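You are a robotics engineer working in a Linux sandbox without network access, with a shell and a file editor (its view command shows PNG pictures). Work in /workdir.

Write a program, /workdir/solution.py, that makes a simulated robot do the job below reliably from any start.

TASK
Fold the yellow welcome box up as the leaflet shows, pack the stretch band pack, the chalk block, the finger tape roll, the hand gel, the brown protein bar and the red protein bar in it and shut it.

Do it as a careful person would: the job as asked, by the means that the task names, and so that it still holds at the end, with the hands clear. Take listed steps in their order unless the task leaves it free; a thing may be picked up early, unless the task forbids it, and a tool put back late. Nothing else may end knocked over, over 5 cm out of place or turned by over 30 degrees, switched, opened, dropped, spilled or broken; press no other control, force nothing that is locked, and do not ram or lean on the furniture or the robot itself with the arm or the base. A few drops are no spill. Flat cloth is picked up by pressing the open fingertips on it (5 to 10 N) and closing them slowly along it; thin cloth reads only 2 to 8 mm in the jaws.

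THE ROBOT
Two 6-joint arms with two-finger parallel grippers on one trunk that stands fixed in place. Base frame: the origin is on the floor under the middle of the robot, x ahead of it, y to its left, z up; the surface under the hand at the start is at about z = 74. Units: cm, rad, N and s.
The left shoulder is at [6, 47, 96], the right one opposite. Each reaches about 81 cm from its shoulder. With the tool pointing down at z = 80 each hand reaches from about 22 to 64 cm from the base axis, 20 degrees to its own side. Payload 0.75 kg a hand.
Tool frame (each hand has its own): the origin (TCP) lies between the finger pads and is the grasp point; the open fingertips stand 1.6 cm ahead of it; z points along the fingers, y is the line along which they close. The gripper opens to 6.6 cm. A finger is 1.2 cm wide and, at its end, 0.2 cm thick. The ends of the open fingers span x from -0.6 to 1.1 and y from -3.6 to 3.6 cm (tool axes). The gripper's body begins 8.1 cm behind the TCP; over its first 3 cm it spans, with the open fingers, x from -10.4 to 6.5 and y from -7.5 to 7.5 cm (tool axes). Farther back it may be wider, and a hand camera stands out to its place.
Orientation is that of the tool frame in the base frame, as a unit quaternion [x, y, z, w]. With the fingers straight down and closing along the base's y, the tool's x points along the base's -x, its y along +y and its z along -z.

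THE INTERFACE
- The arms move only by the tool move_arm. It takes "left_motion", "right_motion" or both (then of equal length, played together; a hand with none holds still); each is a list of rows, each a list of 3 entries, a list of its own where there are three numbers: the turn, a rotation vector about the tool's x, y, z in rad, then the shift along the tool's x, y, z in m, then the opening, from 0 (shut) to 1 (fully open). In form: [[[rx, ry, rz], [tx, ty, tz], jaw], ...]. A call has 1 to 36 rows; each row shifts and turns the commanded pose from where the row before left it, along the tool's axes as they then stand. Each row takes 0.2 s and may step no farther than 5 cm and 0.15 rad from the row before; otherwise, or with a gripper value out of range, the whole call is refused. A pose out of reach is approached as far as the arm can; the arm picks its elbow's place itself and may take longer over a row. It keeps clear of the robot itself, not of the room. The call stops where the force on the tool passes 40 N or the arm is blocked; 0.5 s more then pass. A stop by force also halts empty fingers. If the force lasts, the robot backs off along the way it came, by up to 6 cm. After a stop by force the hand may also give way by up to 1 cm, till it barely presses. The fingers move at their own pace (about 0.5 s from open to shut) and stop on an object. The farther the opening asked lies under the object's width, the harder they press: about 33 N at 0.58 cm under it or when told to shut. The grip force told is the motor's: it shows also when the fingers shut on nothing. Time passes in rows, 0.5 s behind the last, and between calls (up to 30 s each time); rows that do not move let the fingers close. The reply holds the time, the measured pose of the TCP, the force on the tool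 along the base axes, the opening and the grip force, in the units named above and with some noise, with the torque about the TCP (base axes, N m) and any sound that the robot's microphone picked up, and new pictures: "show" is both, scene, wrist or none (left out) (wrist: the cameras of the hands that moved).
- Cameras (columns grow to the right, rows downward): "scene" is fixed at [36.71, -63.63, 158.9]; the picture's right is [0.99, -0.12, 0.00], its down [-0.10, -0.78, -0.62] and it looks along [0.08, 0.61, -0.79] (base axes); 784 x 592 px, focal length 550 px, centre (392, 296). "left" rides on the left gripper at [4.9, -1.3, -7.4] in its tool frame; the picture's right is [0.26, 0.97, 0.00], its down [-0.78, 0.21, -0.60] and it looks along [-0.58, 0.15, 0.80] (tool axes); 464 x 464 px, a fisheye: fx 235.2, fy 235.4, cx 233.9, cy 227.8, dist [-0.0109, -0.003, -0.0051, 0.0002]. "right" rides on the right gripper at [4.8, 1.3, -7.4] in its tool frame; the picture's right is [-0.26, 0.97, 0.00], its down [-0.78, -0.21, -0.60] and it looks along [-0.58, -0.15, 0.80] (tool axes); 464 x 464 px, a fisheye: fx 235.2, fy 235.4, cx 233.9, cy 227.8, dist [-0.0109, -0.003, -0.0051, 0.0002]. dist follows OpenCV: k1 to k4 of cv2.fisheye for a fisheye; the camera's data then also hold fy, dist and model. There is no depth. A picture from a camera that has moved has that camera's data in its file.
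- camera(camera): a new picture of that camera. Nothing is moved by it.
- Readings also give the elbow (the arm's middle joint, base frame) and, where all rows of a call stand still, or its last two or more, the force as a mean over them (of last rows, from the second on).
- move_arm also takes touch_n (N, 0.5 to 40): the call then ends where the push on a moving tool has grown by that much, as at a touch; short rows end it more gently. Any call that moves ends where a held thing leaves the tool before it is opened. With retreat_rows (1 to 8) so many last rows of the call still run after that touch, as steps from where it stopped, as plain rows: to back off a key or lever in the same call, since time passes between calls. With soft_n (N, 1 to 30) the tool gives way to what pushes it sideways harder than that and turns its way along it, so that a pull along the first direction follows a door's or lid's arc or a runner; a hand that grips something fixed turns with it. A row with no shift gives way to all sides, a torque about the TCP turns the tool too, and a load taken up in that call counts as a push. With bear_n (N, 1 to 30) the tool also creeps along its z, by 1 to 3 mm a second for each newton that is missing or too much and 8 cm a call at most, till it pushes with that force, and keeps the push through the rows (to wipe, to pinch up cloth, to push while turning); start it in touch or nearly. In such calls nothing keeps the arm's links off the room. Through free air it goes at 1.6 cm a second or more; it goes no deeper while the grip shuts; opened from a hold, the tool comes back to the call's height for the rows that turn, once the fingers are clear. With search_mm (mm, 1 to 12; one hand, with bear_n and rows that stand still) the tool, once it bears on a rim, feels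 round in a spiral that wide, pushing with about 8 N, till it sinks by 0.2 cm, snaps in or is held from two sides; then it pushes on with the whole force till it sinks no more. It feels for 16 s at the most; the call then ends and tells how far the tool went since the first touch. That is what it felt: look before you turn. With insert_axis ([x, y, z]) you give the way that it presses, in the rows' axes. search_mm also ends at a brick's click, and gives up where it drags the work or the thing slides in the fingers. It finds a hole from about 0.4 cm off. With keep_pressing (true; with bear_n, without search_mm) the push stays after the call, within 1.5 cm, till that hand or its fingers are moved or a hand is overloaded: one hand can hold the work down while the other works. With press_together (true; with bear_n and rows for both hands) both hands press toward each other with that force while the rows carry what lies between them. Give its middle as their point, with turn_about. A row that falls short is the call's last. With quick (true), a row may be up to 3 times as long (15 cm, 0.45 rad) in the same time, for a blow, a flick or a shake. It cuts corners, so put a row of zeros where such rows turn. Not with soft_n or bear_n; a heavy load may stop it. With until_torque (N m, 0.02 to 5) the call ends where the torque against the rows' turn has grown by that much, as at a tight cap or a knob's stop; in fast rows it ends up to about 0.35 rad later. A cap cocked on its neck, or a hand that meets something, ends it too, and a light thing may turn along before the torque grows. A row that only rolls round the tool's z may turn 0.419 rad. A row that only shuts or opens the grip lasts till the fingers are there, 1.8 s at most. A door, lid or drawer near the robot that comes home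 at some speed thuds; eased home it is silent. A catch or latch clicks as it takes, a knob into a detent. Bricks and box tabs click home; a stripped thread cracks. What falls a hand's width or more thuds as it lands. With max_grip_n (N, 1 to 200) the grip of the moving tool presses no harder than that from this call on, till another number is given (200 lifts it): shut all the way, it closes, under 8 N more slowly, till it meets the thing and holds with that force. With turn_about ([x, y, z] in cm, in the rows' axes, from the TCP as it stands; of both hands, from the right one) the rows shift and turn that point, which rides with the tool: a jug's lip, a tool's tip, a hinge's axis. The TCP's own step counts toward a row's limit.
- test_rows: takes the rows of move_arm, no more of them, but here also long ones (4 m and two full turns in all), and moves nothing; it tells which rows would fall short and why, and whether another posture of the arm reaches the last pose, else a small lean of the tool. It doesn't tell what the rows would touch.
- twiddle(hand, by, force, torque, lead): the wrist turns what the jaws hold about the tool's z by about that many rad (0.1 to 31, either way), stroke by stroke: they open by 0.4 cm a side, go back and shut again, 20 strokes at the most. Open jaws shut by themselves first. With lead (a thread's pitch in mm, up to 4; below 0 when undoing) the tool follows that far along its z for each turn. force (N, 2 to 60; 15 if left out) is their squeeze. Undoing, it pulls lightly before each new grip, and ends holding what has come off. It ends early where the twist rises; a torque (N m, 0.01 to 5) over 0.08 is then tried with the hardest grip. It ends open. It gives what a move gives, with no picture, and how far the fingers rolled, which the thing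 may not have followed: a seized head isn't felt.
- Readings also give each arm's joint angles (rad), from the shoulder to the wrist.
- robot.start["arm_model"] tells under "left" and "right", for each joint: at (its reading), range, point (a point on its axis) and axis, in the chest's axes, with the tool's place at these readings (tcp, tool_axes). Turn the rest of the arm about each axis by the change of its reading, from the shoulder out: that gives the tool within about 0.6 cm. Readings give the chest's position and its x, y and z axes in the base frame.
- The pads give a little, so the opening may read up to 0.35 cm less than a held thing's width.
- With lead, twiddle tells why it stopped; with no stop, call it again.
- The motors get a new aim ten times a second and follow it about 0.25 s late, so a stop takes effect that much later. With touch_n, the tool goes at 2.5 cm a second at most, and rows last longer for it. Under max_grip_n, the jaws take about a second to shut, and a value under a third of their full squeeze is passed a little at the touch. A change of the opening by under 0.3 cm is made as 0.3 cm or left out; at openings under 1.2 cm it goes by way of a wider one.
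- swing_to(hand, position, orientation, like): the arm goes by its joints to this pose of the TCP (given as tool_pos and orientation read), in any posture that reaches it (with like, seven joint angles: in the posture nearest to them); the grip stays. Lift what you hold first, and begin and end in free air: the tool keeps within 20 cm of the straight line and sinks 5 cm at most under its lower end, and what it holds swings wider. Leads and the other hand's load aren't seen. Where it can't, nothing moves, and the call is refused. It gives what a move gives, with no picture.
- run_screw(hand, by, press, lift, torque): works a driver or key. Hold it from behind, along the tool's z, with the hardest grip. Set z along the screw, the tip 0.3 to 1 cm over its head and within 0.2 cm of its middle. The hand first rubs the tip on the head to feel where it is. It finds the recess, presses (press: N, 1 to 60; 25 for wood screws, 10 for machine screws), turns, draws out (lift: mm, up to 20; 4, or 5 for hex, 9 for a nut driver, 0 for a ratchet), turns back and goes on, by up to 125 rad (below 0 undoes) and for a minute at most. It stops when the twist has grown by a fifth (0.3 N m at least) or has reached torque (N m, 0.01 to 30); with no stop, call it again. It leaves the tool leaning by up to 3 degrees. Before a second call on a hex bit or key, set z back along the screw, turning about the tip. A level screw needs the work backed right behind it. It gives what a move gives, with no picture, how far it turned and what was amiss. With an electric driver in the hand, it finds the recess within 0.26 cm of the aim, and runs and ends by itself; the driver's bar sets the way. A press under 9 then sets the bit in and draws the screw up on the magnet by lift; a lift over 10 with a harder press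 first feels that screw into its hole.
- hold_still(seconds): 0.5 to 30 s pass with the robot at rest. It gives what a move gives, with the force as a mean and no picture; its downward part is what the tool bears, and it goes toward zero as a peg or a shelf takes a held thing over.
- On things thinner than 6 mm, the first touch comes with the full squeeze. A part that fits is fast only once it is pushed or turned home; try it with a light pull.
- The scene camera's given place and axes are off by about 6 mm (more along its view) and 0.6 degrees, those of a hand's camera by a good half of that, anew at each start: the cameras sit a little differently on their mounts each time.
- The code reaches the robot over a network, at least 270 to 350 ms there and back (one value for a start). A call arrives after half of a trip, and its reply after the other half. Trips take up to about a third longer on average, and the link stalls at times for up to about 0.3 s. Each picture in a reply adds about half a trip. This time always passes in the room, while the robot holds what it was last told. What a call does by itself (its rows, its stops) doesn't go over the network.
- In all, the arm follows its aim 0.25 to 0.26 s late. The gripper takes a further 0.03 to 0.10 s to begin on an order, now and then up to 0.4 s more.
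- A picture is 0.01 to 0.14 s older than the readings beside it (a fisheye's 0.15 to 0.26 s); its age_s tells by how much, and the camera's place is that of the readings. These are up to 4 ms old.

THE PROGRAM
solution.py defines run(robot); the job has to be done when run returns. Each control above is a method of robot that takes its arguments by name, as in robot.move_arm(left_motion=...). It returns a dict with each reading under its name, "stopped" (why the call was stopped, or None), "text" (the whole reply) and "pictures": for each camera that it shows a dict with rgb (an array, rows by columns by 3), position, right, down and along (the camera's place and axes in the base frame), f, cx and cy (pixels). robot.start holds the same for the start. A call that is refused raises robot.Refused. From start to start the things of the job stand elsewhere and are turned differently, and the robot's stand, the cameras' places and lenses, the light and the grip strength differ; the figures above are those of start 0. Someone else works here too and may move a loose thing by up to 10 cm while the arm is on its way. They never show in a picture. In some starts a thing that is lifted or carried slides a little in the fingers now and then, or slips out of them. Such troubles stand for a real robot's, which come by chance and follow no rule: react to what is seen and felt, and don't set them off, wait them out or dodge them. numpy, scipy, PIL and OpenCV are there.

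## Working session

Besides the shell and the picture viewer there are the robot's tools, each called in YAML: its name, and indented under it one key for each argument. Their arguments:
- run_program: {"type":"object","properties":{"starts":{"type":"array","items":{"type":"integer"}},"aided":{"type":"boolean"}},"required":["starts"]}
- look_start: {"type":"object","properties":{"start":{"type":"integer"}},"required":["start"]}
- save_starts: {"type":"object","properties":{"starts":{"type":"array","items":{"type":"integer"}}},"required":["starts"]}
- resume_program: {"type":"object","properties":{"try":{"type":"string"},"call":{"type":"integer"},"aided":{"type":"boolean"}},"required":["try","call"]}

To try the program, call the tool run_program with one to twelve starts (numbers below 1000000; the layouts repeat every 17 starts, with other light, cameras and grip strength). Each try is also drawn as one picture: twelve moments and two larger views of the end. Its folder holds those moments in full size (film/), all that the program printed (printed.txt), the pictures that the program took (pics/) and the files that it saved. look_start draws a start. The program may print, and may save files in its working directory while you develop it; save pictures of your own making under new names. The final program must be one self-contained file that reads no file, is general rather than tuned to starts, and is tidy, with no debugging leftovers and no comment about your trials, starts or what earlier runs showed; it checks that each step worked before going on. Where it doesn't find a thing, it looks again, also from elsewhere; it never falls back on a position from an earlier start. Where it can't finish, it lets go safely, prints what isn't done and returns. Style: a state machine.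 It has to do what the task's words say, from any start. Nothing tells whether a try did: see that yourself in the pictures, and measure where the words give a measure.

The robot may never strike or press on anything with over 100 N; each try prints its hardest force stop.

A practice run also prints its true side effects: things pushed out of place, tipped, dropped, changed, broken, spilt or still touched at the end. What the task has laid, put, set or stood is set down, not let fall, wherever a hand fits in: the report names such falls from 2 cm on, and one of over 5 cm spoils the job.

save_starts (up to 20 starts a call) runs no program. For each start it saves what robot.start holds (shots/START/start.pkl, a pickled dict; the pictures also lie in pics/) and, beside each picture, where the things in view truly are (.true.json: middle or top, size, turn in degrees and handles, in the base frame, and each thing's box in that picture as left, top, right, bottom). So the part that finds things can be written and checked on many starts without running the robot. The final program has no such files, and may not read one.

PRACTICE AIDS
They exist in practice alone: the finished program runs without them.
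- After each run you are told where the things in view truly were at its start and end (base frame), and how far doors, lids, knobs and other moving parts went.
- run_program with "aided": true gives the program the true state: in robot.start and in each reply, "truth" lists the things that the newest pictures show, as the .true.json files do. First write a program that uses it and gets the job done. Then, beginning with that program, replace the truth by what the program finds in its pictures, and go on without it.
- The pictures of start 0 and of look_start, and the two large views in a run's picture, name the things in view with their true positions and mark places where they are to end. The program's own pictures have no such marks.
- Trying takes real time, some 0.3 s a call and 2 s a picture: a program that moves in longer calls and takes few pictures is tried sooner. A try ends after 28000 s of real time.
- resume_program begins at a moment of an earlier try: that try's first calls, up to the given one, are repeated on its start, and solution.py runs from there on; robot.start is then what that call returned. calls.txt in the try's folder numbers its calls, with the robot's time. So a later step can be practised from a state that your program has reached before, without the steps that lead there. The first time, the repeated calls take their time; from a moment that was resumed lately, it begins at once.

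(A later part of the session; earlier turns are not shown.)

run_program:
  starts: [0]
  aided: true

```text
start 0: the program ran to its end; ended at 108 s after 50 calls; force stops 0; side effects: none; picture: runs/010_start0/film.png
truly, at the start (base frame, cm): yellow welcome box middle [43.5, -4.7, 74.1], turned 175.0 degrees; stretch band pack middle [49.8, 33.3, 75.0], turned 0.0 degrees; yellow welcome box inside top [43.4, -4.9, 74.3], turned 175.0 degrees; chalk block middle [46.4, 23.7, 75.1], turned -64.0 degrees; finger tape roll middle [63.5, 34.5, 75.2], turned -74.0 degrees; hand gel middle [57.1, 26.1, 75.0], turned -20.0 degrees; brown protein bar middle [32.9, 22.7, 74.9], turned -3.0 degrees; red protein bar middle [36.6, 33.2, 74.9], turned -24.0 degrees; yellow welcome box right side middle [30.1, -3.5, 74.1], turned to 0.0 degrees (shut 90.0, open 0.0); yellow welcome box right front ear middle [31.2, 7.7, 74.1], turned to -0.0 degrees (shut 90.0, open 0.0); yellow welcome box right back ear middle [29.1, -14.7, 74.1], turned to 0.0 degrees (shut 90.0, open 0.0); yellow welcome box front wall middle [44.6, 6.6, 74.1], turned to -0.0 degrees (shut 90.0, open 0.0); yellow welcome box wall top middle [44.8, 9.7, 74.1], turned to -0.0 degrees (shut 90.0, open 0.0); small yellow plate middle [56.5, 40.5, 78.6], turned 0.0 degrees; medium green plate middle [56.5, 44.9, 79.6], turned 0.0 degrees; yellow welcome box inner wall middle [45.1, 12.7, 74.1], turned to -0.0 degrees (shut 90.0, open 0.0)
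truly, at the end (base frame, cm): yellow welcome box middle [43.7, -5.1, 74.1], turned 163.0 degrees; stretch band pack middle [49.8, 33.3, 75.0], turned 0.0 degrees; yellow welcome box inside top [43.7, -5.2, 74.3], turned 163.0 degrees; chalk block middle [46.4, 23.7, 75.1], turned -64.0 degrees; finger tape roll middle [63.5, 34.5, 75.2], turned -74.0 degrees; hand gel middle [57.1, 26.1, 75.0], turned -20.0 degrees; brown protein bar middle [32.9, 22.7, 74.9], turned -3.0 degrees; red protein bar middle [36.6, 33.2, 74.9], turned -24.0 degrees; yellow welcome box right side middle [30.9, -1.1, 74.2], turned to 0.2 degrees (shut 90.0, open 0.0); yellow welcome box left side middle [56.6, -9.0, 74.2], turned to 0.1 degrees (shut 90.0, open 0.0); yellow welcome box back wall middle [40.4, -16.0, 74.2], turned to 0.0 degrees (shut 90.0, open 0.0); yellow welcome box front wall middle [47.1, 5.9, 74.2], turned to 0.0 degrees (shut 90.0, open 0.0); yellow welcome box left back ear middle [53.2, -19.8, 74.2], turned to 0.1 degrees (shut 90.0, open 0.0); yellow welcome box wall top middle [48.0, 8.8, 74.2], turned to 0.1 degrees (shut 90.0, open 0.0); yellow welcome box right front ear middle [34.3, 9.7, 74.2], turned to 0.0 degrees (shut 90.0, open 0.0); yellow welcome box right back ear middle [27.6, -11.8, 74.2], turned to 0.1 degrees (shut 90.0, open 0.0)
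truly, parts that move: yellow welcome box right side turns from 90 (shut) to 0 (open) degrees: 0 at the start, 0 to 0.2 on the way, 0.2 at the end; yellow welcome box right front ear turns from 90 (shut) to 0 (open) degrees: -0 at the start, -0 to -0 on the way, 0 at the end; yellow welcome box right back ear turns from 90 (shut) to 0 (open) degrees: 0 at the start, 0 to 0.1 on the way, 0.1 at the end; yellow welcome box front wall turns from 90 (shut) to 0 (open) degrees: -0 at the start, -0 to -0 on the way, 0 at the end; yellow welcome box wall top turns from 90 (shut) to 0 (open) degrees: -0 at the start, -0 to 0.1 on the way, 0.1 at the end; yellow welcome box inner wall turns from 90 (shut) to 0 (open) degrees: -0 at the start, -0 to -0 on the way, -0 at the end; yellow welcome box right lid wing turns from 90 (shut) to 0 (open) degrees: 0 at the start, 0 to 0.1 on the way, 0.1 at the end; yellow welcome box lid turns from 90 (shut) to 0 (open) degrees: 0 at the start, 0 to 0 on the way, -0 at the end
le aim [ 58.99 -12.54  74.94] d [ 0.08 -0.12  0.75] F [-13.   -6.4   9.3] op 0.0 
z0 0.35414840768916633
#25 r edge aim [ 57.84 -12.19  75.79] d [ 0.25 -0.26  0.08] F [12.9  4.2 -5. ] op 0.0 
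      BOX ([43.1, -5.8, 74.1], 163.0, 0) {}
#26 r 15 aim [ 57.67 -12.13  77.14] d [ 0.13 -0.09  0.05] F [10.5  4.  -4.8] op 0.0 
      BOX ([43.1, -5.8, 74.1], 163.0, 0) {}
#27 r 30 aim [ 57.17 -11.98  78.39] d [ 0.02 -0.05 -0.03] F [10.5  5.1 -4.5] op 0.0 
      BOX ([43.1, -5.8, 74.1], 163.0, 0) {}
#28 r 67 aim [ 54.81 -11.26  80.58] d [-0.01 -0.14  0.03] F [ 9.9  4.3 -4.4] op 0.0 
      BOX ([43.1, -5.8, 74.1], 163.0, 0) {}
#29 r back aim [ 59.56 -12.71  76.84] d [-0.06 -0.22 -0.04] F [-10.8  -3.3   3.4] op 0.0 
      BOX ([43.1, -5.9, 74.1], 163.0, 0) {}
#30 r 90 aim [ 53.53 -10.87  80.24] d [-0.06 -0.04  0.09] F [ 9.1  3.9 -4.3] op 0.0 
      BOX ([43.1, -5.9, 74.1], 163.0, 0) {}
#31 r 178 aim [48.67 -9.38 76.2 ] d [ 0.06 -0.11  0.22] F [2.  0.6 2.6] op 0.0 
      BOX ([43.1, -5.9, 74.1], 163.0, 0) {}
#32 r done aim [ 55.26 -11.4   84.84] d [-0.11 -0.18 -0.02] F [-0.1 -0.3 -3.8] op 0.0 
      BOX ([43.1, -5.9, 74.1], 163.0, 0) {}
      BOX ([43.0, -5.8, 74.1], 163.0, 0) {}
#37 r hold aim [45.91 -5.98 74.57] d [0.24 0.7  1.73] F [-7.8 -7.  15.5] op 0.0 
      BOX ([43.7, -5.1, 74.1], 163.0, 0) {}
z [ 0.17 -0.05 -0.98]
#40 l table aim [27.36  0.73 75.18] d [-0.06 -0.    0.44] F [-7.9 16.  13.8] op 0.0 
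z0 0.044281373615788766
#41 l edge aim [28.51  0.38 75.72] d [-0.36  0.03 -0.09] F [-5.2  9.1  3.6] op 0.0 
      BOX ([43.8, -5.0, 74.1], 163.0, 0) {}
#42 l 15 aim [28.68  0.33 77.07] d [ 0.04  0.03 -0.25] F [-1.5 -0.3 -4. ] op 0.0 
      BOX ([43.8, -5.0, 74.1], 163.0, 0) {}
#43 l 30 aim [29.18  0.18 78.32] d [-0.02  0.01 -0.25] F [-1.1 -0.3 -4.1] op 0.0 
      BOX ([43.8, -5.0, 74.1], 163.0, 0) {}
#44 l 67 aim [31.54 -0.55 80.51] d [-0.    0.03 -0.11] F [-4.8  8.   2.4] op 0.0 
      BOX ([43.8, -5.0, 74.1], 163.0, 0) {}
#45 l back aim [26.79  0.91 77.08] d [ 0.04 -0.07  0.03] F [ 0.7 -0.6  2.8] op 0.0 
      BOX ([43.8, -5.0, 74.1], 163.0, 0) {}
#46 l 90 aim [32.82 -0.94 80.17] d [ 0.07  0.04 -0.11] F [-5.2  8.8  1.8] op 0.0 
      BOX ([43.8, -4.9, 74.1], 163.0, 0) {}
#47 l 178 aim [37.68 -2.42 76.12] d [-1.75  0.52  2.96] F [-6.3  9.9  2.2] op 0.0 
      BOX ([43.8, -4.9, 74.1], 163.0, 0) {}
#48 l done aim [31.09 -0.41 85.08] d [-1.64  0.48  2.87] F [-0.1 -0.2 -4.3] op 0.0 
      BOX ([43.9, -4.9, 74.1], 163.0, 0) {}
      BOX ([43.7, -5.1, 74.1], 163.0, 0) {}
```

```bash
cd /workdir && ls && ls runs && cat dev/motion.py
```

```text
__pycache__
an1.py
an2.py
an3.py
crop.py
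dev
mk.sh
mont.py
pics
runs
shots
solution.py
start0
tl.py
v
002_start0
003_start0
004_start0
004_start3
005_start0
005_start12
006_start0
007_start0
008_start0
009_start3
010_start0
import numpy as np
import cv2
from scipy.spatial.transform import Rotation

UP = np.array([0.0, 0.0, 1.0])
FULL_OPENING = 6.6


def unit(v):
    v = np.asarray(v, float)
    return v / max(np.linalg.norm(v), 1e-12)


def level(v):
    return unit([v[0], v[1], 0.0])


def rot(v):
    return cv2.Rodrigues(np.asarray(v, float))[0]


def rotvec(R):
    return Rotation.from_matrix(R).as_rotvec()


def spin(axis, degrees):
    return rot(unit(axis) * np.radians(degrees))


def leaning(toward, degrees):
    """Direction that points down, leant by so many degrees toward a level direction."""
    a = np.radians(degrees)
    return level(toward) * np.sin(a) - UP * np.cos(a)


def tool_axes(z, x=None, y=None):
    """Tool orientation with the fingers along z and its x (or y) axis as near as may be to the one given."""
    z = unit(z)
    if x is None:
        x = np.cross(y, z)
    x = unit(x - z * np.dot(x, z))
    return np.stack([x, np.cross(z, x), z], 1)


class Kinematics:
    JOINTS = [0, 1, 3, 4, 5, 6]
    WEIGHT = np.array([1, 1, 1, 20, 20, 20.0])

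    def __init__(self, model, chest):
        j = self.JOINTS
        self.q0 = np.array(model['at'])[j]
        self.limits = np.array(model['range'])[j]
        self.points = np.array(model['point'])[j] + chest
        self.axes = np.array([unit(a) for a in np.array(model['axis'])[j]])
        self.p0 = np.array(model['tcp']) + chest
        self.R0 = Rotation.from_matrix(np.array(model['tool_axes']).T).as_matrix()
        self.shoulder = self.points[1]

    def chain(self, q):
        R, t, axes, points = np.eye(3), np.zeros(3), [], []
        for a, c, dq in zip(self.axes, self.points, q - self.q0):
            axes.append(R @ a)
            points.append(R @ c + t)
            r = rot(a * dq)
            t = R @ (c - r @ c) + t
            R = R @ r
        return R @ self.R0, R @ self.p0 + t, np.array(axes), np.array(points)

    def forward(self, q):
        return self.chain(q)[:2]

    def jacobian(self, q):
        _, p, axes, points = self.chain(q)
        return np.vstack([np.cross(axes, p - points).T, axes.T])

    def inverse(self, R, p, q):
        """Joint angles near q for a tool pose, and how far they miss it."""
        q = np.array(q, float)
        for _ in range(40):
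            R1, p1, axes, points = self.chain(q)
            e = np.r_[p - p1, cv2.Rodrigues(R @ R1.T)[0].ravel()] * self.WEIGHT
            if np.linalg.norm(e) < 2e-3:
                break
            J = np.vstack([np.cross(axes, p1 - points).T, axes.T]) * self.WEIGHT[:, None]
            d = np.linalg.solve(J.T @ J + 0.1 * np.eye(6), J.T @ e)
            q = np.clip(q + d * min(1.0, 0.4 / np.abs(d).max()), self.limits[:, 0], self.limits[:, 1])
        return q, float(np.linalg.norm(e))


class Arm:
    """One arm. Rows are planned in joint space, so that sag and friction lag can be made up for."""
    FRICTION = np.array([5.4, 12.5, 6.8, 2.5, 1.5, 4.0]) / 1000
    SAG = np.array([0.0, 22.0, 9.0, 0.0, 0.0, 0.0]) / 1000

    def __init__(self, name, reading):
        self.name = name
        self.kin = Kinematics(reading['arm_model'][name], np.array(reading['chest position']))
        self.read(reading)
        self.jaw = min(1.0, self.opening / FULL_OPENING)
        self.sense = np.zeros(6)
        self.bias = np.zeros(6)
        self.q = self.q_read
        self.aim = self.command = (self.R, self.p)

    def read(self, reading):
        n = self.name
        self.R = Rotation.from_quat(reading[n + '_orientation']).as_matrix()
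        self.p = np.array(reading[n + '_tool_pos'], float)
        self.opening = reading[n + '_opening']
        self.force = np.array(reading.get(n + '_mean force', reading[n + '_wrist_force']), float)
        joints = np.array(reading[n + '_joint angles'])[Kinematics.JOINTS]
        self.q_read = self.kin.inverse(self.R, self.p, joints)[0]

    def lead(self, q, p):
        """What has to be added to joint angles q for the arm to come to rest at them."""
        load = np.ones(6)
        load[1] = np.linalg.norm((p - self.kin.shoulder)[:2]) / 55
        return load * (self.FRICTION * self.sense - self.SAG) + self.bias

    def rebase(self):
        """Take the pose that is read as the one aimed at, with the command left as it is."""
        q_command = self.kin.inverse(*self.command, self.q_read)[0]
        self.bias += q_command - self.q_read - self.lead(self.q_read, self.p)
        self.q, self.aim = self.q_read, (self.R, self.p)

    def rows(self, way, step, turn):
        """Rows through waypoints (R, p, jaw), each with the state that the arm is in after it."""
        out = []
        for R1, p1, jaw1 in way:
            (R0, p0), jaw0 = self.aim, self.jaw
            R1 = R0 if R1 is None else R1
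            p1 = p0 if p1 is None else np.asarray(p1, float)
            jaw1 = jaw0 if jaw1 is None else jaw1
            w = rotvec(R0.T @ R1)
            n = max(1, int(np.ceil(max(np.linalg.norm(p1 - p0) / step, np.linalg.norm(w) / turn))))
            for k in range(1, n + 1):
                R, p = R0 @ rot(w * k / n), p0 + (p1 - p0) * k / n
                q, miss = self.kin.inverse(R, p, self.q)
                self.short = max(self.short, miss)
                self.sense = np.clip(self.sense + (q - self.q) / 0.002, -1, 1)
                self.bias = self.bias * np.exp(-np.linalg.norm(p - self.aim[1]) / 15)
                self.q, self.aim, self.jaw = q, (R, p), jaw0 + (jaw1 - jaw0) * k / n
                out += self.rows_to(*self.kin.forward(q + self.lead(q, p)))
        return out

    def rows_to(self, R, p):
        Rc, pc = self.command
        w = rotvec(Rc.T @ R)
        n = int(max(np.linalg.norm(p - pc) / 4.9, np.linalg.norm(w) / 0.145)) + 1
        out = []
        for k in range(n):
            shift = (Rc @ rot(w * k / n)).T @ (p - pc) / n / 100
            out.append([(w / n).tolist(), shift.tolist(), float(np.clip(self.jaw, 0, 1))])
        self.command = (R, p)
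        return out


class Rig:
    """Both arms behind one robot interface."""

    def __init__(self, robot):
        self.robot = robot
        self.reply = robot.start
        self.left, self.right = Arm('left', robot.start), Arm('right', robot.start)
        self.arms = (self.left, self.right)

    def take(self, reply):
        self.reply = reply
        for arm in self.arms:
            arm.read(reply)
        return reply

    def swing(self, arm, R, p, q=None):
        """Go to a pose by the joints; after this the commanded pose is known exactly."""
        q = arm.kin.inverse(R, p, arm.q_read if q is None else q)[0]
        self.take(self.robot.swing_to(hand=arm.name, position=[float(c) for c in p],
                                      orientation=Rotation.from_matrix(R).as_quat().tolist(),
                                      like=np.insert(q, 2, 0.0).tolist()))
        arm.command = (R, np.array(p, float))
        arm.sense = np.sign(q - arm.q)
        arm.rebase()

    def move(self, ways, step=3.5, turn=0.12, rest=0, show=None, **options):
        """Run {arm: waypoints} together. Returns False if the robot stopped the motion."""
        plans = {}
        for arm, way in ways.items():
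            arm.short = 0.0
            plans[arm] = arm.rows(way, step, turn)
        length = max(len(rows) for rows in plans.values()) + rest
        for arm, rows in plans.items():
            rows += [[[0, 0, 0], [0, 0, 0], rows[-1][2]]] * (length - len(rows))
        for first in range(0, length, 36):
            call = {arm.name + '_motion': rows[first:first + 36] for arm, rows in plans.items()}
            if show and first + 36 >= length:
                call['show'] = show
            if self.take(self.robot.move_arm(**call, **options))['stopped']:
                for arm in plans:
                    arm.command = (arm.R, arm.p)
                    arm.rebase()
                return False
        return True

    def go(self, arm, *way, **options):
        return self.move({arm: way}, **options)

    def settle(self, arm, tolerance=0.12, tries=2):
        """Work off what is left of the position error, in free air."""
        R, p = arm.aim
        for _ in range(tries):
            if np.linalg.norm(arm.p - p) < tolerance:
                break
            arm.rebase()
            self.go(arm, (R, p, None))
```

```bash
cd /workdir && cat dev/dbg.py dev/prim0.py dev/e2.py; cat mk.sh mont.py crop.py tl.py
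```

```text
import pickle
np.set_printoptions(precision=2, suppress=True, linewidth=200)
LOG=[]
_take=Rig.take
def _t(self,reply):
    LOG.append(dict(reply,aim={a.name:a.aim for a in self.arms})); 
    if 'truth' in reply: TRUTH.update({t['name'].replace('yellow welcome box','').strip():t for t in reply['truth']})
    if reply['stopped']: print('STOP',reply['stopped'][:150])
    snd=[l for l in reply['text'].split('\n') if 'sound' in l or 'heard' in l]
    if snd: print('SOUND',snd)
    return _take(self,reply)
Rig.take=_t
TRUTH={}
def dump(g): pickle.dump([g.robot.start]+LOG,open('log.pkl','wb'))
def say(g,a,msg=''):
    print('#%d'%len(LOG),a.name[0],msg,'aim',a.aim[1],'d',a.p-a.aim[1],'F',a.force,'op',a.opening,'SHORT %.1f'%a.short if getattr(a,'short',0)>0.05 else '')
def angles(g):
    t={t['name'].replace('yellow welcome box','').strip():t for t in g.reply.get('truth',[])}; b=t.get('')
    print('      BOX',b and (b['centre'],b['yaw'],b['tilt']),{k:v['now'] for k,v in t.items() if 'now' in v and abs(v['now'])>0.7})
class BF:
    def __init__(s,g):
        b={t['name']:t for t in g.reply['truth']}['yellow welcome box']; a=np.radians(b['yaw']+180)
        s.o=np.array([b['centre'][0],b['centre'][1],74.0]); s.u=np.array([np.cos(a),np.sin(a),0]); s.v=np.array([-np.sin(a),np.cos(a),0])
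    def __call__(s,u,v,z=0): return s.o+u*s.u+v*s.v+z*UP
def at(R,tip,loc,jaw=None): return (R,np.asarray(tip,float)-R@np.asarray(loc,float),jaw)
TIP=np.array([0.2,0,1.6])
def sync(g):
    for a in g.arms: g.swing(a,a.R,a.p+UP*1.5)
def hold(g,a,P,deg=35,press=1.0,d=None):
    d=P-a.kin.shoulder if d is None else d; R=tool_axes(leaning(d,deg),x=-level(P-a.kin.shoulder))
    g.go(a,at(R,P+UP*10,TIP,0),at(R,P+UP*1.2,TIP,0)); g.settle(a)
    g.go(a,at(R,P-UP*press,TIP,0),step=0.5); say(g,a,'hold')

class BF:
    def __init__(s,g=None,o=None,yaw=None):
        if g is not None:
            T={t['name'].replace('yellow welcome box','').strip():t for t in g.reply['truth']}
            b=T['']; o=b['centre']; yaw=b['yaw']+180
        s.yaw=(yaw+180)%360-180; a=np.radians(yaw)
        s.o=np.array([o[0],o[1],74.0]); s.u=np.array([np.cos(a),np.sin(a),0]); s.v=np.array([-np.sin(a),np.cos(a),0])
    def __call__(s,u,v,z=0): return s.o+u*s.u+v*s.v+z*UP
def look(g,a=None):
    g.go(a or g.right,(None,None,None),show='scene'); angles(g); return BF(g)
def feasible(a,R,pts,loc=TIP):
    for P in pts:
        q,e=a.kin.inverse(R,P-R@loc,a.q)
        if e>0.02 or q[1]>1.14: return False
    return True
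def pick(a,cands,pts,loc=TIP):
    for R in cands:
        if feasible(a,R,pts,loc): return R
    print('NOT FEASIBLE'); return R
def holdR(a,pts,least=0,x=None):
    d=level(pts[0]-a.kin.shoulder)
    return pick(a,[tool_axes(leaning(d,t),x=-d if x is None else x) for t in range(least,50,5)],pts)
def lift(g,a,dz=9): g.go(a,(None,a.aim[1]+UP*dz,None))
def park(g,a):
    s=1 if a.name=='left' else -1
    p=np.array([33,s*24,92.]); R=tool_axes(-UP,x=-level(p-a.kin.shoulder))
    g.go(a,(None,[*a.aim[1][:2],max(a.aim[1][2],86)],None),(R,p,None))
def drag(g,o,yaw,pl,pr):
    for k in range(3):
        B=look(g); W=BF(o=o,yaw=yaw)
        if np.linalg.norm(B.o-W.o)<1.0 and abs(B.yaw-W.yaw)<3: return B
        P={g.left:pl,g.right:pr}
        R={a:holdR(a,[B(*P[a],0),W(*P[a],0)],least=10) for a in P}
        g.move({a:[at(R[a],B(*P[a],9),TIP,0),at(R[a],B(*P[a],1.2),TIP,0)] for a in P})
        g.move({a:[at(R[a],B(*P[a],-0.1),TIP,0)] for a in P},step=0.5)
        for a in P: say(g,a,'drag')
        N=12; F=[BF(o=B.o+(W.o-B.o)*t,yaw=B.yaw+(W.yaw-B.yaw)*t) for t in np.linspace(0,1,N+1)[1:]]
        g.move({a:[at(R[a],f(*P[a],-0.1),TIP,0) for f in F] for a in P},step=2)
        for a in P: say(g,a,'dragged')
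        g.move({a:[(None,a.aim[1]+UP*9,None)] for a in P})
    return look(g)
def hold(g,a,P,least=20,press=1.3,x=None):
    R=holdR(a,[P],least,x)
    g.go(a,at(R,P+UP*10,TIP,0),at(R,P+UP*1.2,TIP,0))
    g.go(a,at(R,P-UP*press,TIP,0),step=0.5); say(g,a,'hold')
def crease(g,a,H,n,L,lean=10,top=178,verbose=True):
    """H point on hinge (table level), n inward direction."""
    t=np.cross(n,UP); out=level(H-a.kin.shoulder); t=t*np.sign(t@out)
    P=lambda r,z: H+n*r+UP*z
    R=pick(a,[tool_axes(-UP+n*np.tan(np.radians(lean))+t*np.tan(np.radians(b)),x=-t) for b in range(0,50,5)],[P(-L-1.5,0),P(L,0),P(0,L)])
    print('z',R[:,2])
    tip=lambda r,z: at(R,P(r,z),TIP,0)
    g.go(a,tip(-L-1.0,10),tip(-L-1.0,1.0))
    g.go(a,tip(-L-0.9,-0.4),step=0.4); say(g,a,'table')
    z0=(a.p+a.R@TIP)[2]-74; print('z0',z0)
    sh='wrist' if verbose else None
    g.go(a,tip(-L-0.9,z0+0.1),tip(-L+0.3,z0+0.1),step=0.3,show=sh); say(g,a,'edge'); angles(g)
    r=L-0.3
    for ths in ([5,10,15],[20,25,30],[37,45,52,60,67]):
        g.go(a,*[tip(-r*np.cos(np.radians(th)),z0+0.1+r*np.sin(np.radians(th))) for th in ths],step=0.5,show=sh); say(g,a,ths[-1]); angles(g)
    g.go(a,tip(-L*0.6,L*1.1),tip(-L-1.5,L*0.9),tip(-L-1.5,1.5),step=1.5,show=sh); say(g,a,'back'); angles(g)
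    def arc(th):
        c,s=np.cos(np.radians(th)),np.sin(np.radians(th))
        if th<=90: return tip(-L*c-0.6,z0+0.15+L*s-1.1)
        r=L-1.1
        return tip(-r*c-0.4*s,z0+0.15+r*s-0.2*c)
    g.go(a,*[arc(th) for th in np.arange(25,91,8)],step=0.8,show=sh); say(g,a,90); angles(g)
    g.go(a,*[arc(th) for th in np.linspace(97,top,11)],step=0.8,show=sh); say(g,a,top); angles(g)
    g.go(a,*[arc(th) for th in np.linspace(top-10,95,7)],tip(-2.5,L-1),tip(-2.5,L+4),step=1.2,show=sh); say(g,a,'done'); angles(g)
def run(robot):
    g=Rig(robot); sync(g); L,Rr=g.left,g.right
    park(g,Rr)
    B=drag(g,[42,-5],-18,(-3,12),(0,-22))
    hold(g,L,B(-3,-1,0.3),least=25); B=look(g)
    crease(g,Rr,B(10.65,-1),-B.u,5.5)
    lift(g,L); park(g,L); B=look(g)
    hold(g,Rr,B(3,1,0.3),least=20); B=look(g)
    crease(g,L,B(-10.65,1),B.u,5.5)
    lift(g,Rr); look(g)
    dump(g)
#!/bin/bash
cd /workdir/dev; cat "$@" > ../solution.py; python3 -m py_compile ../solution.py; date
import sys,cv2,numpy as np,glob,os
def mont(files,cols,out='v/a.png',w=None,gam=1.0):
    ims=[]
    for f in files:
        im=cv2.imread(f)
        if w: im=cv2.resize(im,(w,int(im.shape[0]*w/im.shape[1])),interpolation=cv2.INTER_AREA)
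        im=(255*(im/255.)**gam).astype(np.uint8)
        cv2.putText(im,os.path.basename(f)[:-4],(4,14),0,0.5,(255,255,255),1)
        ims.append(im)
    H=max(i.shape[0] for i in ims); W=max(i.shape[1] for i in ims)
    ims=[np.pad(i,((0,H-i.shape[0]),(0,W-i.shape[1]),(0,0))) for i in ims]
    while len(ims)%cols: ims.append(np.zeros_like(ims[0]))
    cv2.imwrite(out,np.vstack([np.hstack(ims[k:k+cols]) for k in range(0,len(ims),cols)]))
if __name__=='__main__':
    d=sorted(glob.glob('runs/%s*'%sys.argv[1]))[-1]; cols=int(sys.argv[2]); w=int(sys.argv[3]) or None
    fs=[]
    for a in sys.argv[4:]:
        fs+=sorted(glob.glob(d+'/'+(a if '/' in a else 'pics/'+a)+'*.png'))
    mont(fs,cols,w=w,gam=0.8)
import sys,cv2,numpy as np,glob,os
d=sorted(glob.glob('runs/%s*'%sys.argv[1]))[-1]; cam=sys.argv[2]; x0,y0,x1,y1=map(int,sys.argv[3].split(',')); s=float(sys.argv[4]); cols=int(sys.argv[5])
fs=sorted(glob.glob(d+'/pics/*_%s.png'%cam)); ims=[]
for i in sys.argv[6].split(','):
    f=fs[int(i)]; im=cv2.resize(cv2.imread(f)[y0:y1,x0:x1],None,fx=s,fy=s,interpolation=cv2.INTER_CUBIC)
    im=(255*(im/255.)**0.8).astype(np.uint8); cv2.putText(im,os.path.basename(f)[:-4],(4,14),0,0.5,(255,255,255),1); ims.append(im)
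while len(ims)%cols: ims.append(np.zeros_like(ims[0]))
cv2.imwrite('v/a.png',np.vstack([np.hstack(ims[k:k+cols]) for k in range(0,len(ims),cols)]))
import numpy as np, cv2, json, pickle
def load(i): return pickle.load(open('shots/%d/start.pkl'%i,'rb'))
def truth(i,c='scene'):
    return {t['name']:t for t in json.load(open('shots/%d/pics/000_%s.true.json'%(i,c)))['things']}
def project(cam,P):
    P=np.asarray(P,float)
    d=P-np.asarray(cam['position'])
    x=d@np.asarray(cam['right']); y=d@np.asarray(cam['down']); z=d@np.asarray(cam['along'])
    if cam.get('model')=='fisheye':
        r=np.hypot(x,y); th=np.arctan2(r,z); k=cam['dist']
        td=th*(1+k[0]*th**2+k[1]*th**4+k[2]*th**6+k[3]*th**8)
        s=td/np.maximum(r,1e-9)
        return np.stack([cam['cx']+cam['f']*x*s,cam['cy']+cam['fy']*y*s],-1)
    return np.stack([cam['cx']+cam['f']*x/z,cam['cy']+cam['f']*y/z],-1)
def rect(cam,o,ex,ey,xr,yr,s,z=74.3):
    xs=np.arange(xr[0],xr[1],1/s); ys=np.arange(yr[1],yr[0],-1/s)
    X,Y=np.meshgrid(xs,ys)
    P=np.stack([o[0]+X*ex[0]+Y*ey[0],o[1]+X*ex[1]+Y*ey[1],np.full_like(X,z)],-1)
    uv=project(cam,P).astype(np.float32)
    return cv2.remap(cam['rgb'],uv[...,0],uv[...,1],cv2.INTER_CUBIC)
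def save(n,rgb): cv2.imwrite(n,rgb[...,::-1])
```

```bash
cd /workdir && cat runs/010_start0/printed.txt | head -120; ls runs/010_start0 runs/010_start0/pics | head -80
```

```text
      BOX ([43.5, -4.7, 74.1], 175.0, 0) {}
#6 l drag aim [41.5   7.58 75.51] d [-0.39 -0.13  0.52] F [-5.7  6.6 10.9] op 0.0 
#6 r drag aim [ 41.51 -26.66  75.51] d [0.14 0.03 0.53] F [-3.1 -1.3 12.3] op 0.0 
#7 l dragged aim [42.8   7.4  75.51] d [-0.19 -0.37  0.53] F [-8.1  5.6  7.5] op 0.0 
#7 r dragged aim [ 35.13 -25.96  75.51] d [0.93 0.02 0.6 ] F [6.8 1.3 3.1] op 0.0 
      BOX ([43.2, -5.2, 74.2], 167.0, 0) {}
#11 l drag aim [42.92  7.23 75.51] d [-0.01  0.17  0.52] F [-4.9  6.4  9.3] op 0.0 
#11 r drag aim [ 38.18 -26.68  75.51] d [ 0.02 -0.17  0.51] F [-5.7 -3.6 15.1] op 0.0 
#12 l dragged aim [42.8   7.4  75.51] d [ 0.31 -0.04  0.55] F [ 3.1 -3.1  0.8] op 0.0 
#12 r dragged aim [ 35.13 -25.97  75.51] d [ 0.94 -0.12  0.57] F [ 5.9 -1.5  2.4] op 0.0 
      BOX ([42.9, -5.2, 74.2], 165.0, 0) {}
#16 l drag aim [43.05  7.23 75.51] d [-0.04  0.26  0.51] F [-10.1  10.9  12.7] op 0.0 
#16 r drag aim [ 37.14 -26.49  75.51] d [0.2  0.08 0.54] F [-3.3 -0.2 13.4] op 0.0 
#17 l dragged aim [42.8   7.4  75.51] d [ 0.45 -0.04  0.53] F [ 5.5 -5.7  1. ] op 0.0 
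#17 r dragged aim [ 35.13 -25.97  75.51] d [ 0.87 -0.06  0.59] F [6.5 0.  2.6] op 0.0 
      BOX ([42.7, -5.2, 74.1], 163.0, 0) {}
#21 l hold aim [39.27 -4.86 74.53] d [ 0.22 -0.71  1.57] F [-5.5 10.  13.1] op 0.0 
      BOX ([43.0, -5.7, 74.1], 163.0, 0) {}
z [ 0.06  0.65 -0.76]
#24 r table aim [ 58.99 -12.54  74.94] d [ 0.08 -0.12  0.75] F [-13.   -6.4   9.3] op 0.0 
z0 0.35414840768916633
#25 r edge aim [ 57.84 -12.19  75.79] d [ 0.25 -0.26  0.08] F [12.9  4.2 -5. ] op 0.0 
      BOX ([43.1, -5.8, 74.1], 163.0, 0) {}
#26 r 15 aim [ 57.67 -12.13  77.14] d [ 0.13 -0.09  0.05] F [10.5  4.  -4.8] op 0.0 
      BOX ([43.1, -5.8, 74.1], 163.0, 0) {}
#27 r 30 aim [ 57.17 -11.98  78.39] d [ 0.02 -0.05 -0.03] F [10.5  5.1 -4.5] op 0.0 
      BOX ([43.1, -5.8, 74.1], 163.0, 0) {}
#28 r 67 aim [ 54.81 -11.26  80.58] d [-0.01 -0.14  0.03] F [ 9.9  4.3 -4.4] op 0.0 
      BOX ([43.1, -5.8, 74.1], 163.0, 0) {}
#29 r back aim [ 59.56 -12.71  76.84] d [-0.06 -0.22 -0.04] F [-10.8  -3.3   3.4] op 0.0 
      BOX ([43.1, -5.9, 74.1], 163.0, 0) {}
#30 r 90 aim [ 53.53 -10.87  80.24] d [-0.06 -0.04  0.09] F [ 9.1  3.9 -4.3] op 0.0 
      BOX ([43.1, -5.9, 74.1], 163.0, 0) {}
#31 r 178 aim [48.67 -9.38 76.2 ] d [ 0.06 -0.11  0.22] F [2.  0.6 2.6] op 0.0 
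      BOX ([43.1, -5.9, 74.1], 163.0, 0) {}
#32 r done aim [ 55.26 -11.4   84.84] d [-0.11 -0.18 -0.02] F [-0.1 -0.3 -3.8] op 0.0 
      BOX ([43.1, -5.9, 74.1], 163.0, 0) {}
      BOX ([43.0, -5.8, 74.1], 163.0, 0) {}
#37 r hold aim [45.91 -5.98 74.57] d [0.24 0.7  1.73] F [-7.8 -7.  15.5] op 0.0 
      BOX ([43.7, -5.1, 74.1], 163.0, 0) {}
z [ 0.17 -0.05 -0.98]
#40 l table aim [27.36  0.73 75.18] d [-0.06 -0.    0.44] F [-7.9 16.  13.8] op 0.0 
z0 0.044281373615788766
#41 l edge aim [28.51  0.38 75.72] d [-0.36  0.03 -0.09] F [-5.2  9.1  3.6] op 0.0 
      BOX ([43.8, -5.0, 74.1], 163.0, 0) {}
#42 l 15 aim [28.68  0.33 77.07] d [ 0.04  0.03 -0.25] F [-1.5 -0.3 -4. ] op 0.0 
      BOX ([43.8, -5.0, 74.1], 163.0, 0) {}
#43 l 30 aim [29.18  0.18 78.32] d [-0.02  0.01 -0.25] F [-1.1 -0.3 -4.1] op 0.0 
      BOX ([43.8, -5.0, 74.1], 163.0, 0) {}
#44 l 67 aim [31.54 -0.55 80.51] d [-0.    0.03 -0.11] F [-4.8  8.   2.4] op 0.0 
      BOX ([43.8, -5.0, 74.1], 163.0, 0) {}
#45 l back aim [26.79  0.91 77.08] d [ 0.04 -0.07  0.03] F [ 0.7 -0.6  2.8] op 0.0 
      BOX ([43.8, -5.0, 74.1], 163.0, 0) {}
#46 l 90 aim [32.82 -0.94 80.17] d [ 0.07  0.04 -0.11] F [-5.2  8.8  1.8] op 0.0 
      BOX ([43.8, -4.9, 74.1], 163.0, 0) {}
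#47 l 178 aim [37.68 -2.42 76.12] d [-1.75  0.52  2.96] F [-6.3  9.9  2.2] op 0.0 
      BOX ([43.8, -4.9, 74.1], 163.0, 0) {}
#48 l done aim [31.09 -0.41 85.08] d [-1.64  0.48  2.87] F [-0.1 -0.2 -4.3] op 0.0 
      BOX ([43.9, -4.9, 74.1], 163.0, 0) {}
      BOX ([43.7, -5.1, 74.1], 163.0, 0) {}
runs/010_start0:
calls.txt
film
film.png
log.pkl
pics
printed.txt
solution.py

runs/010_start0/pics:
000_left.json
000_left.png
000_right.json
000_right.png
000_scene.json
000_scene.png
004_scene.json
004_scene.png
010_scene.json
010_scene.png
016_scene.json
016_scene.png
022_scene.json
022_scene.png
025_scene.json
025_scene.png
028_right.json
028_right.png
030_right.json
030_right.png
031_right.json
031_right.png
032_right.json
032_right.png
034_right.json
034_right.png
035_right.json
035_right.png
037_right.json
037_right.png
038_right.json
038_right.png
042_scene.json
042_scene.png
045_scene.json
045_scene.png
049_left.json
049_left.png
050_left.json
050_left.png
051_left.json
051_left.png
053_left.json
053_left.png
054_left.json
054_left.png
056_left.json
056_left.png
057_left.json
057_left.png
059_left.json
059_left.png
062_scene.json
062_scene.png
```

View /workdir/start0/pics/000_scene.png

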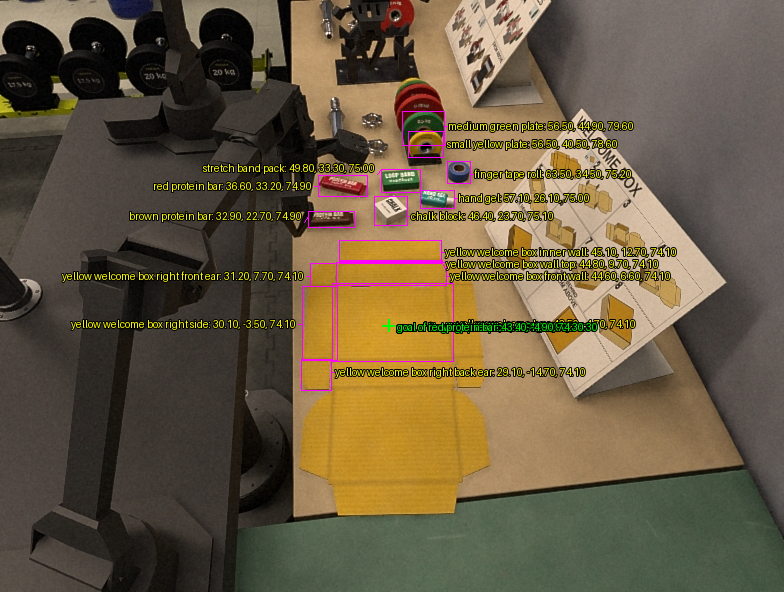

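```bash
cd /workdir && python3 mont.py 010 3 0 028_right 030_right 031_right 049_left 050_left 051_left
```

```text
(no output)
```

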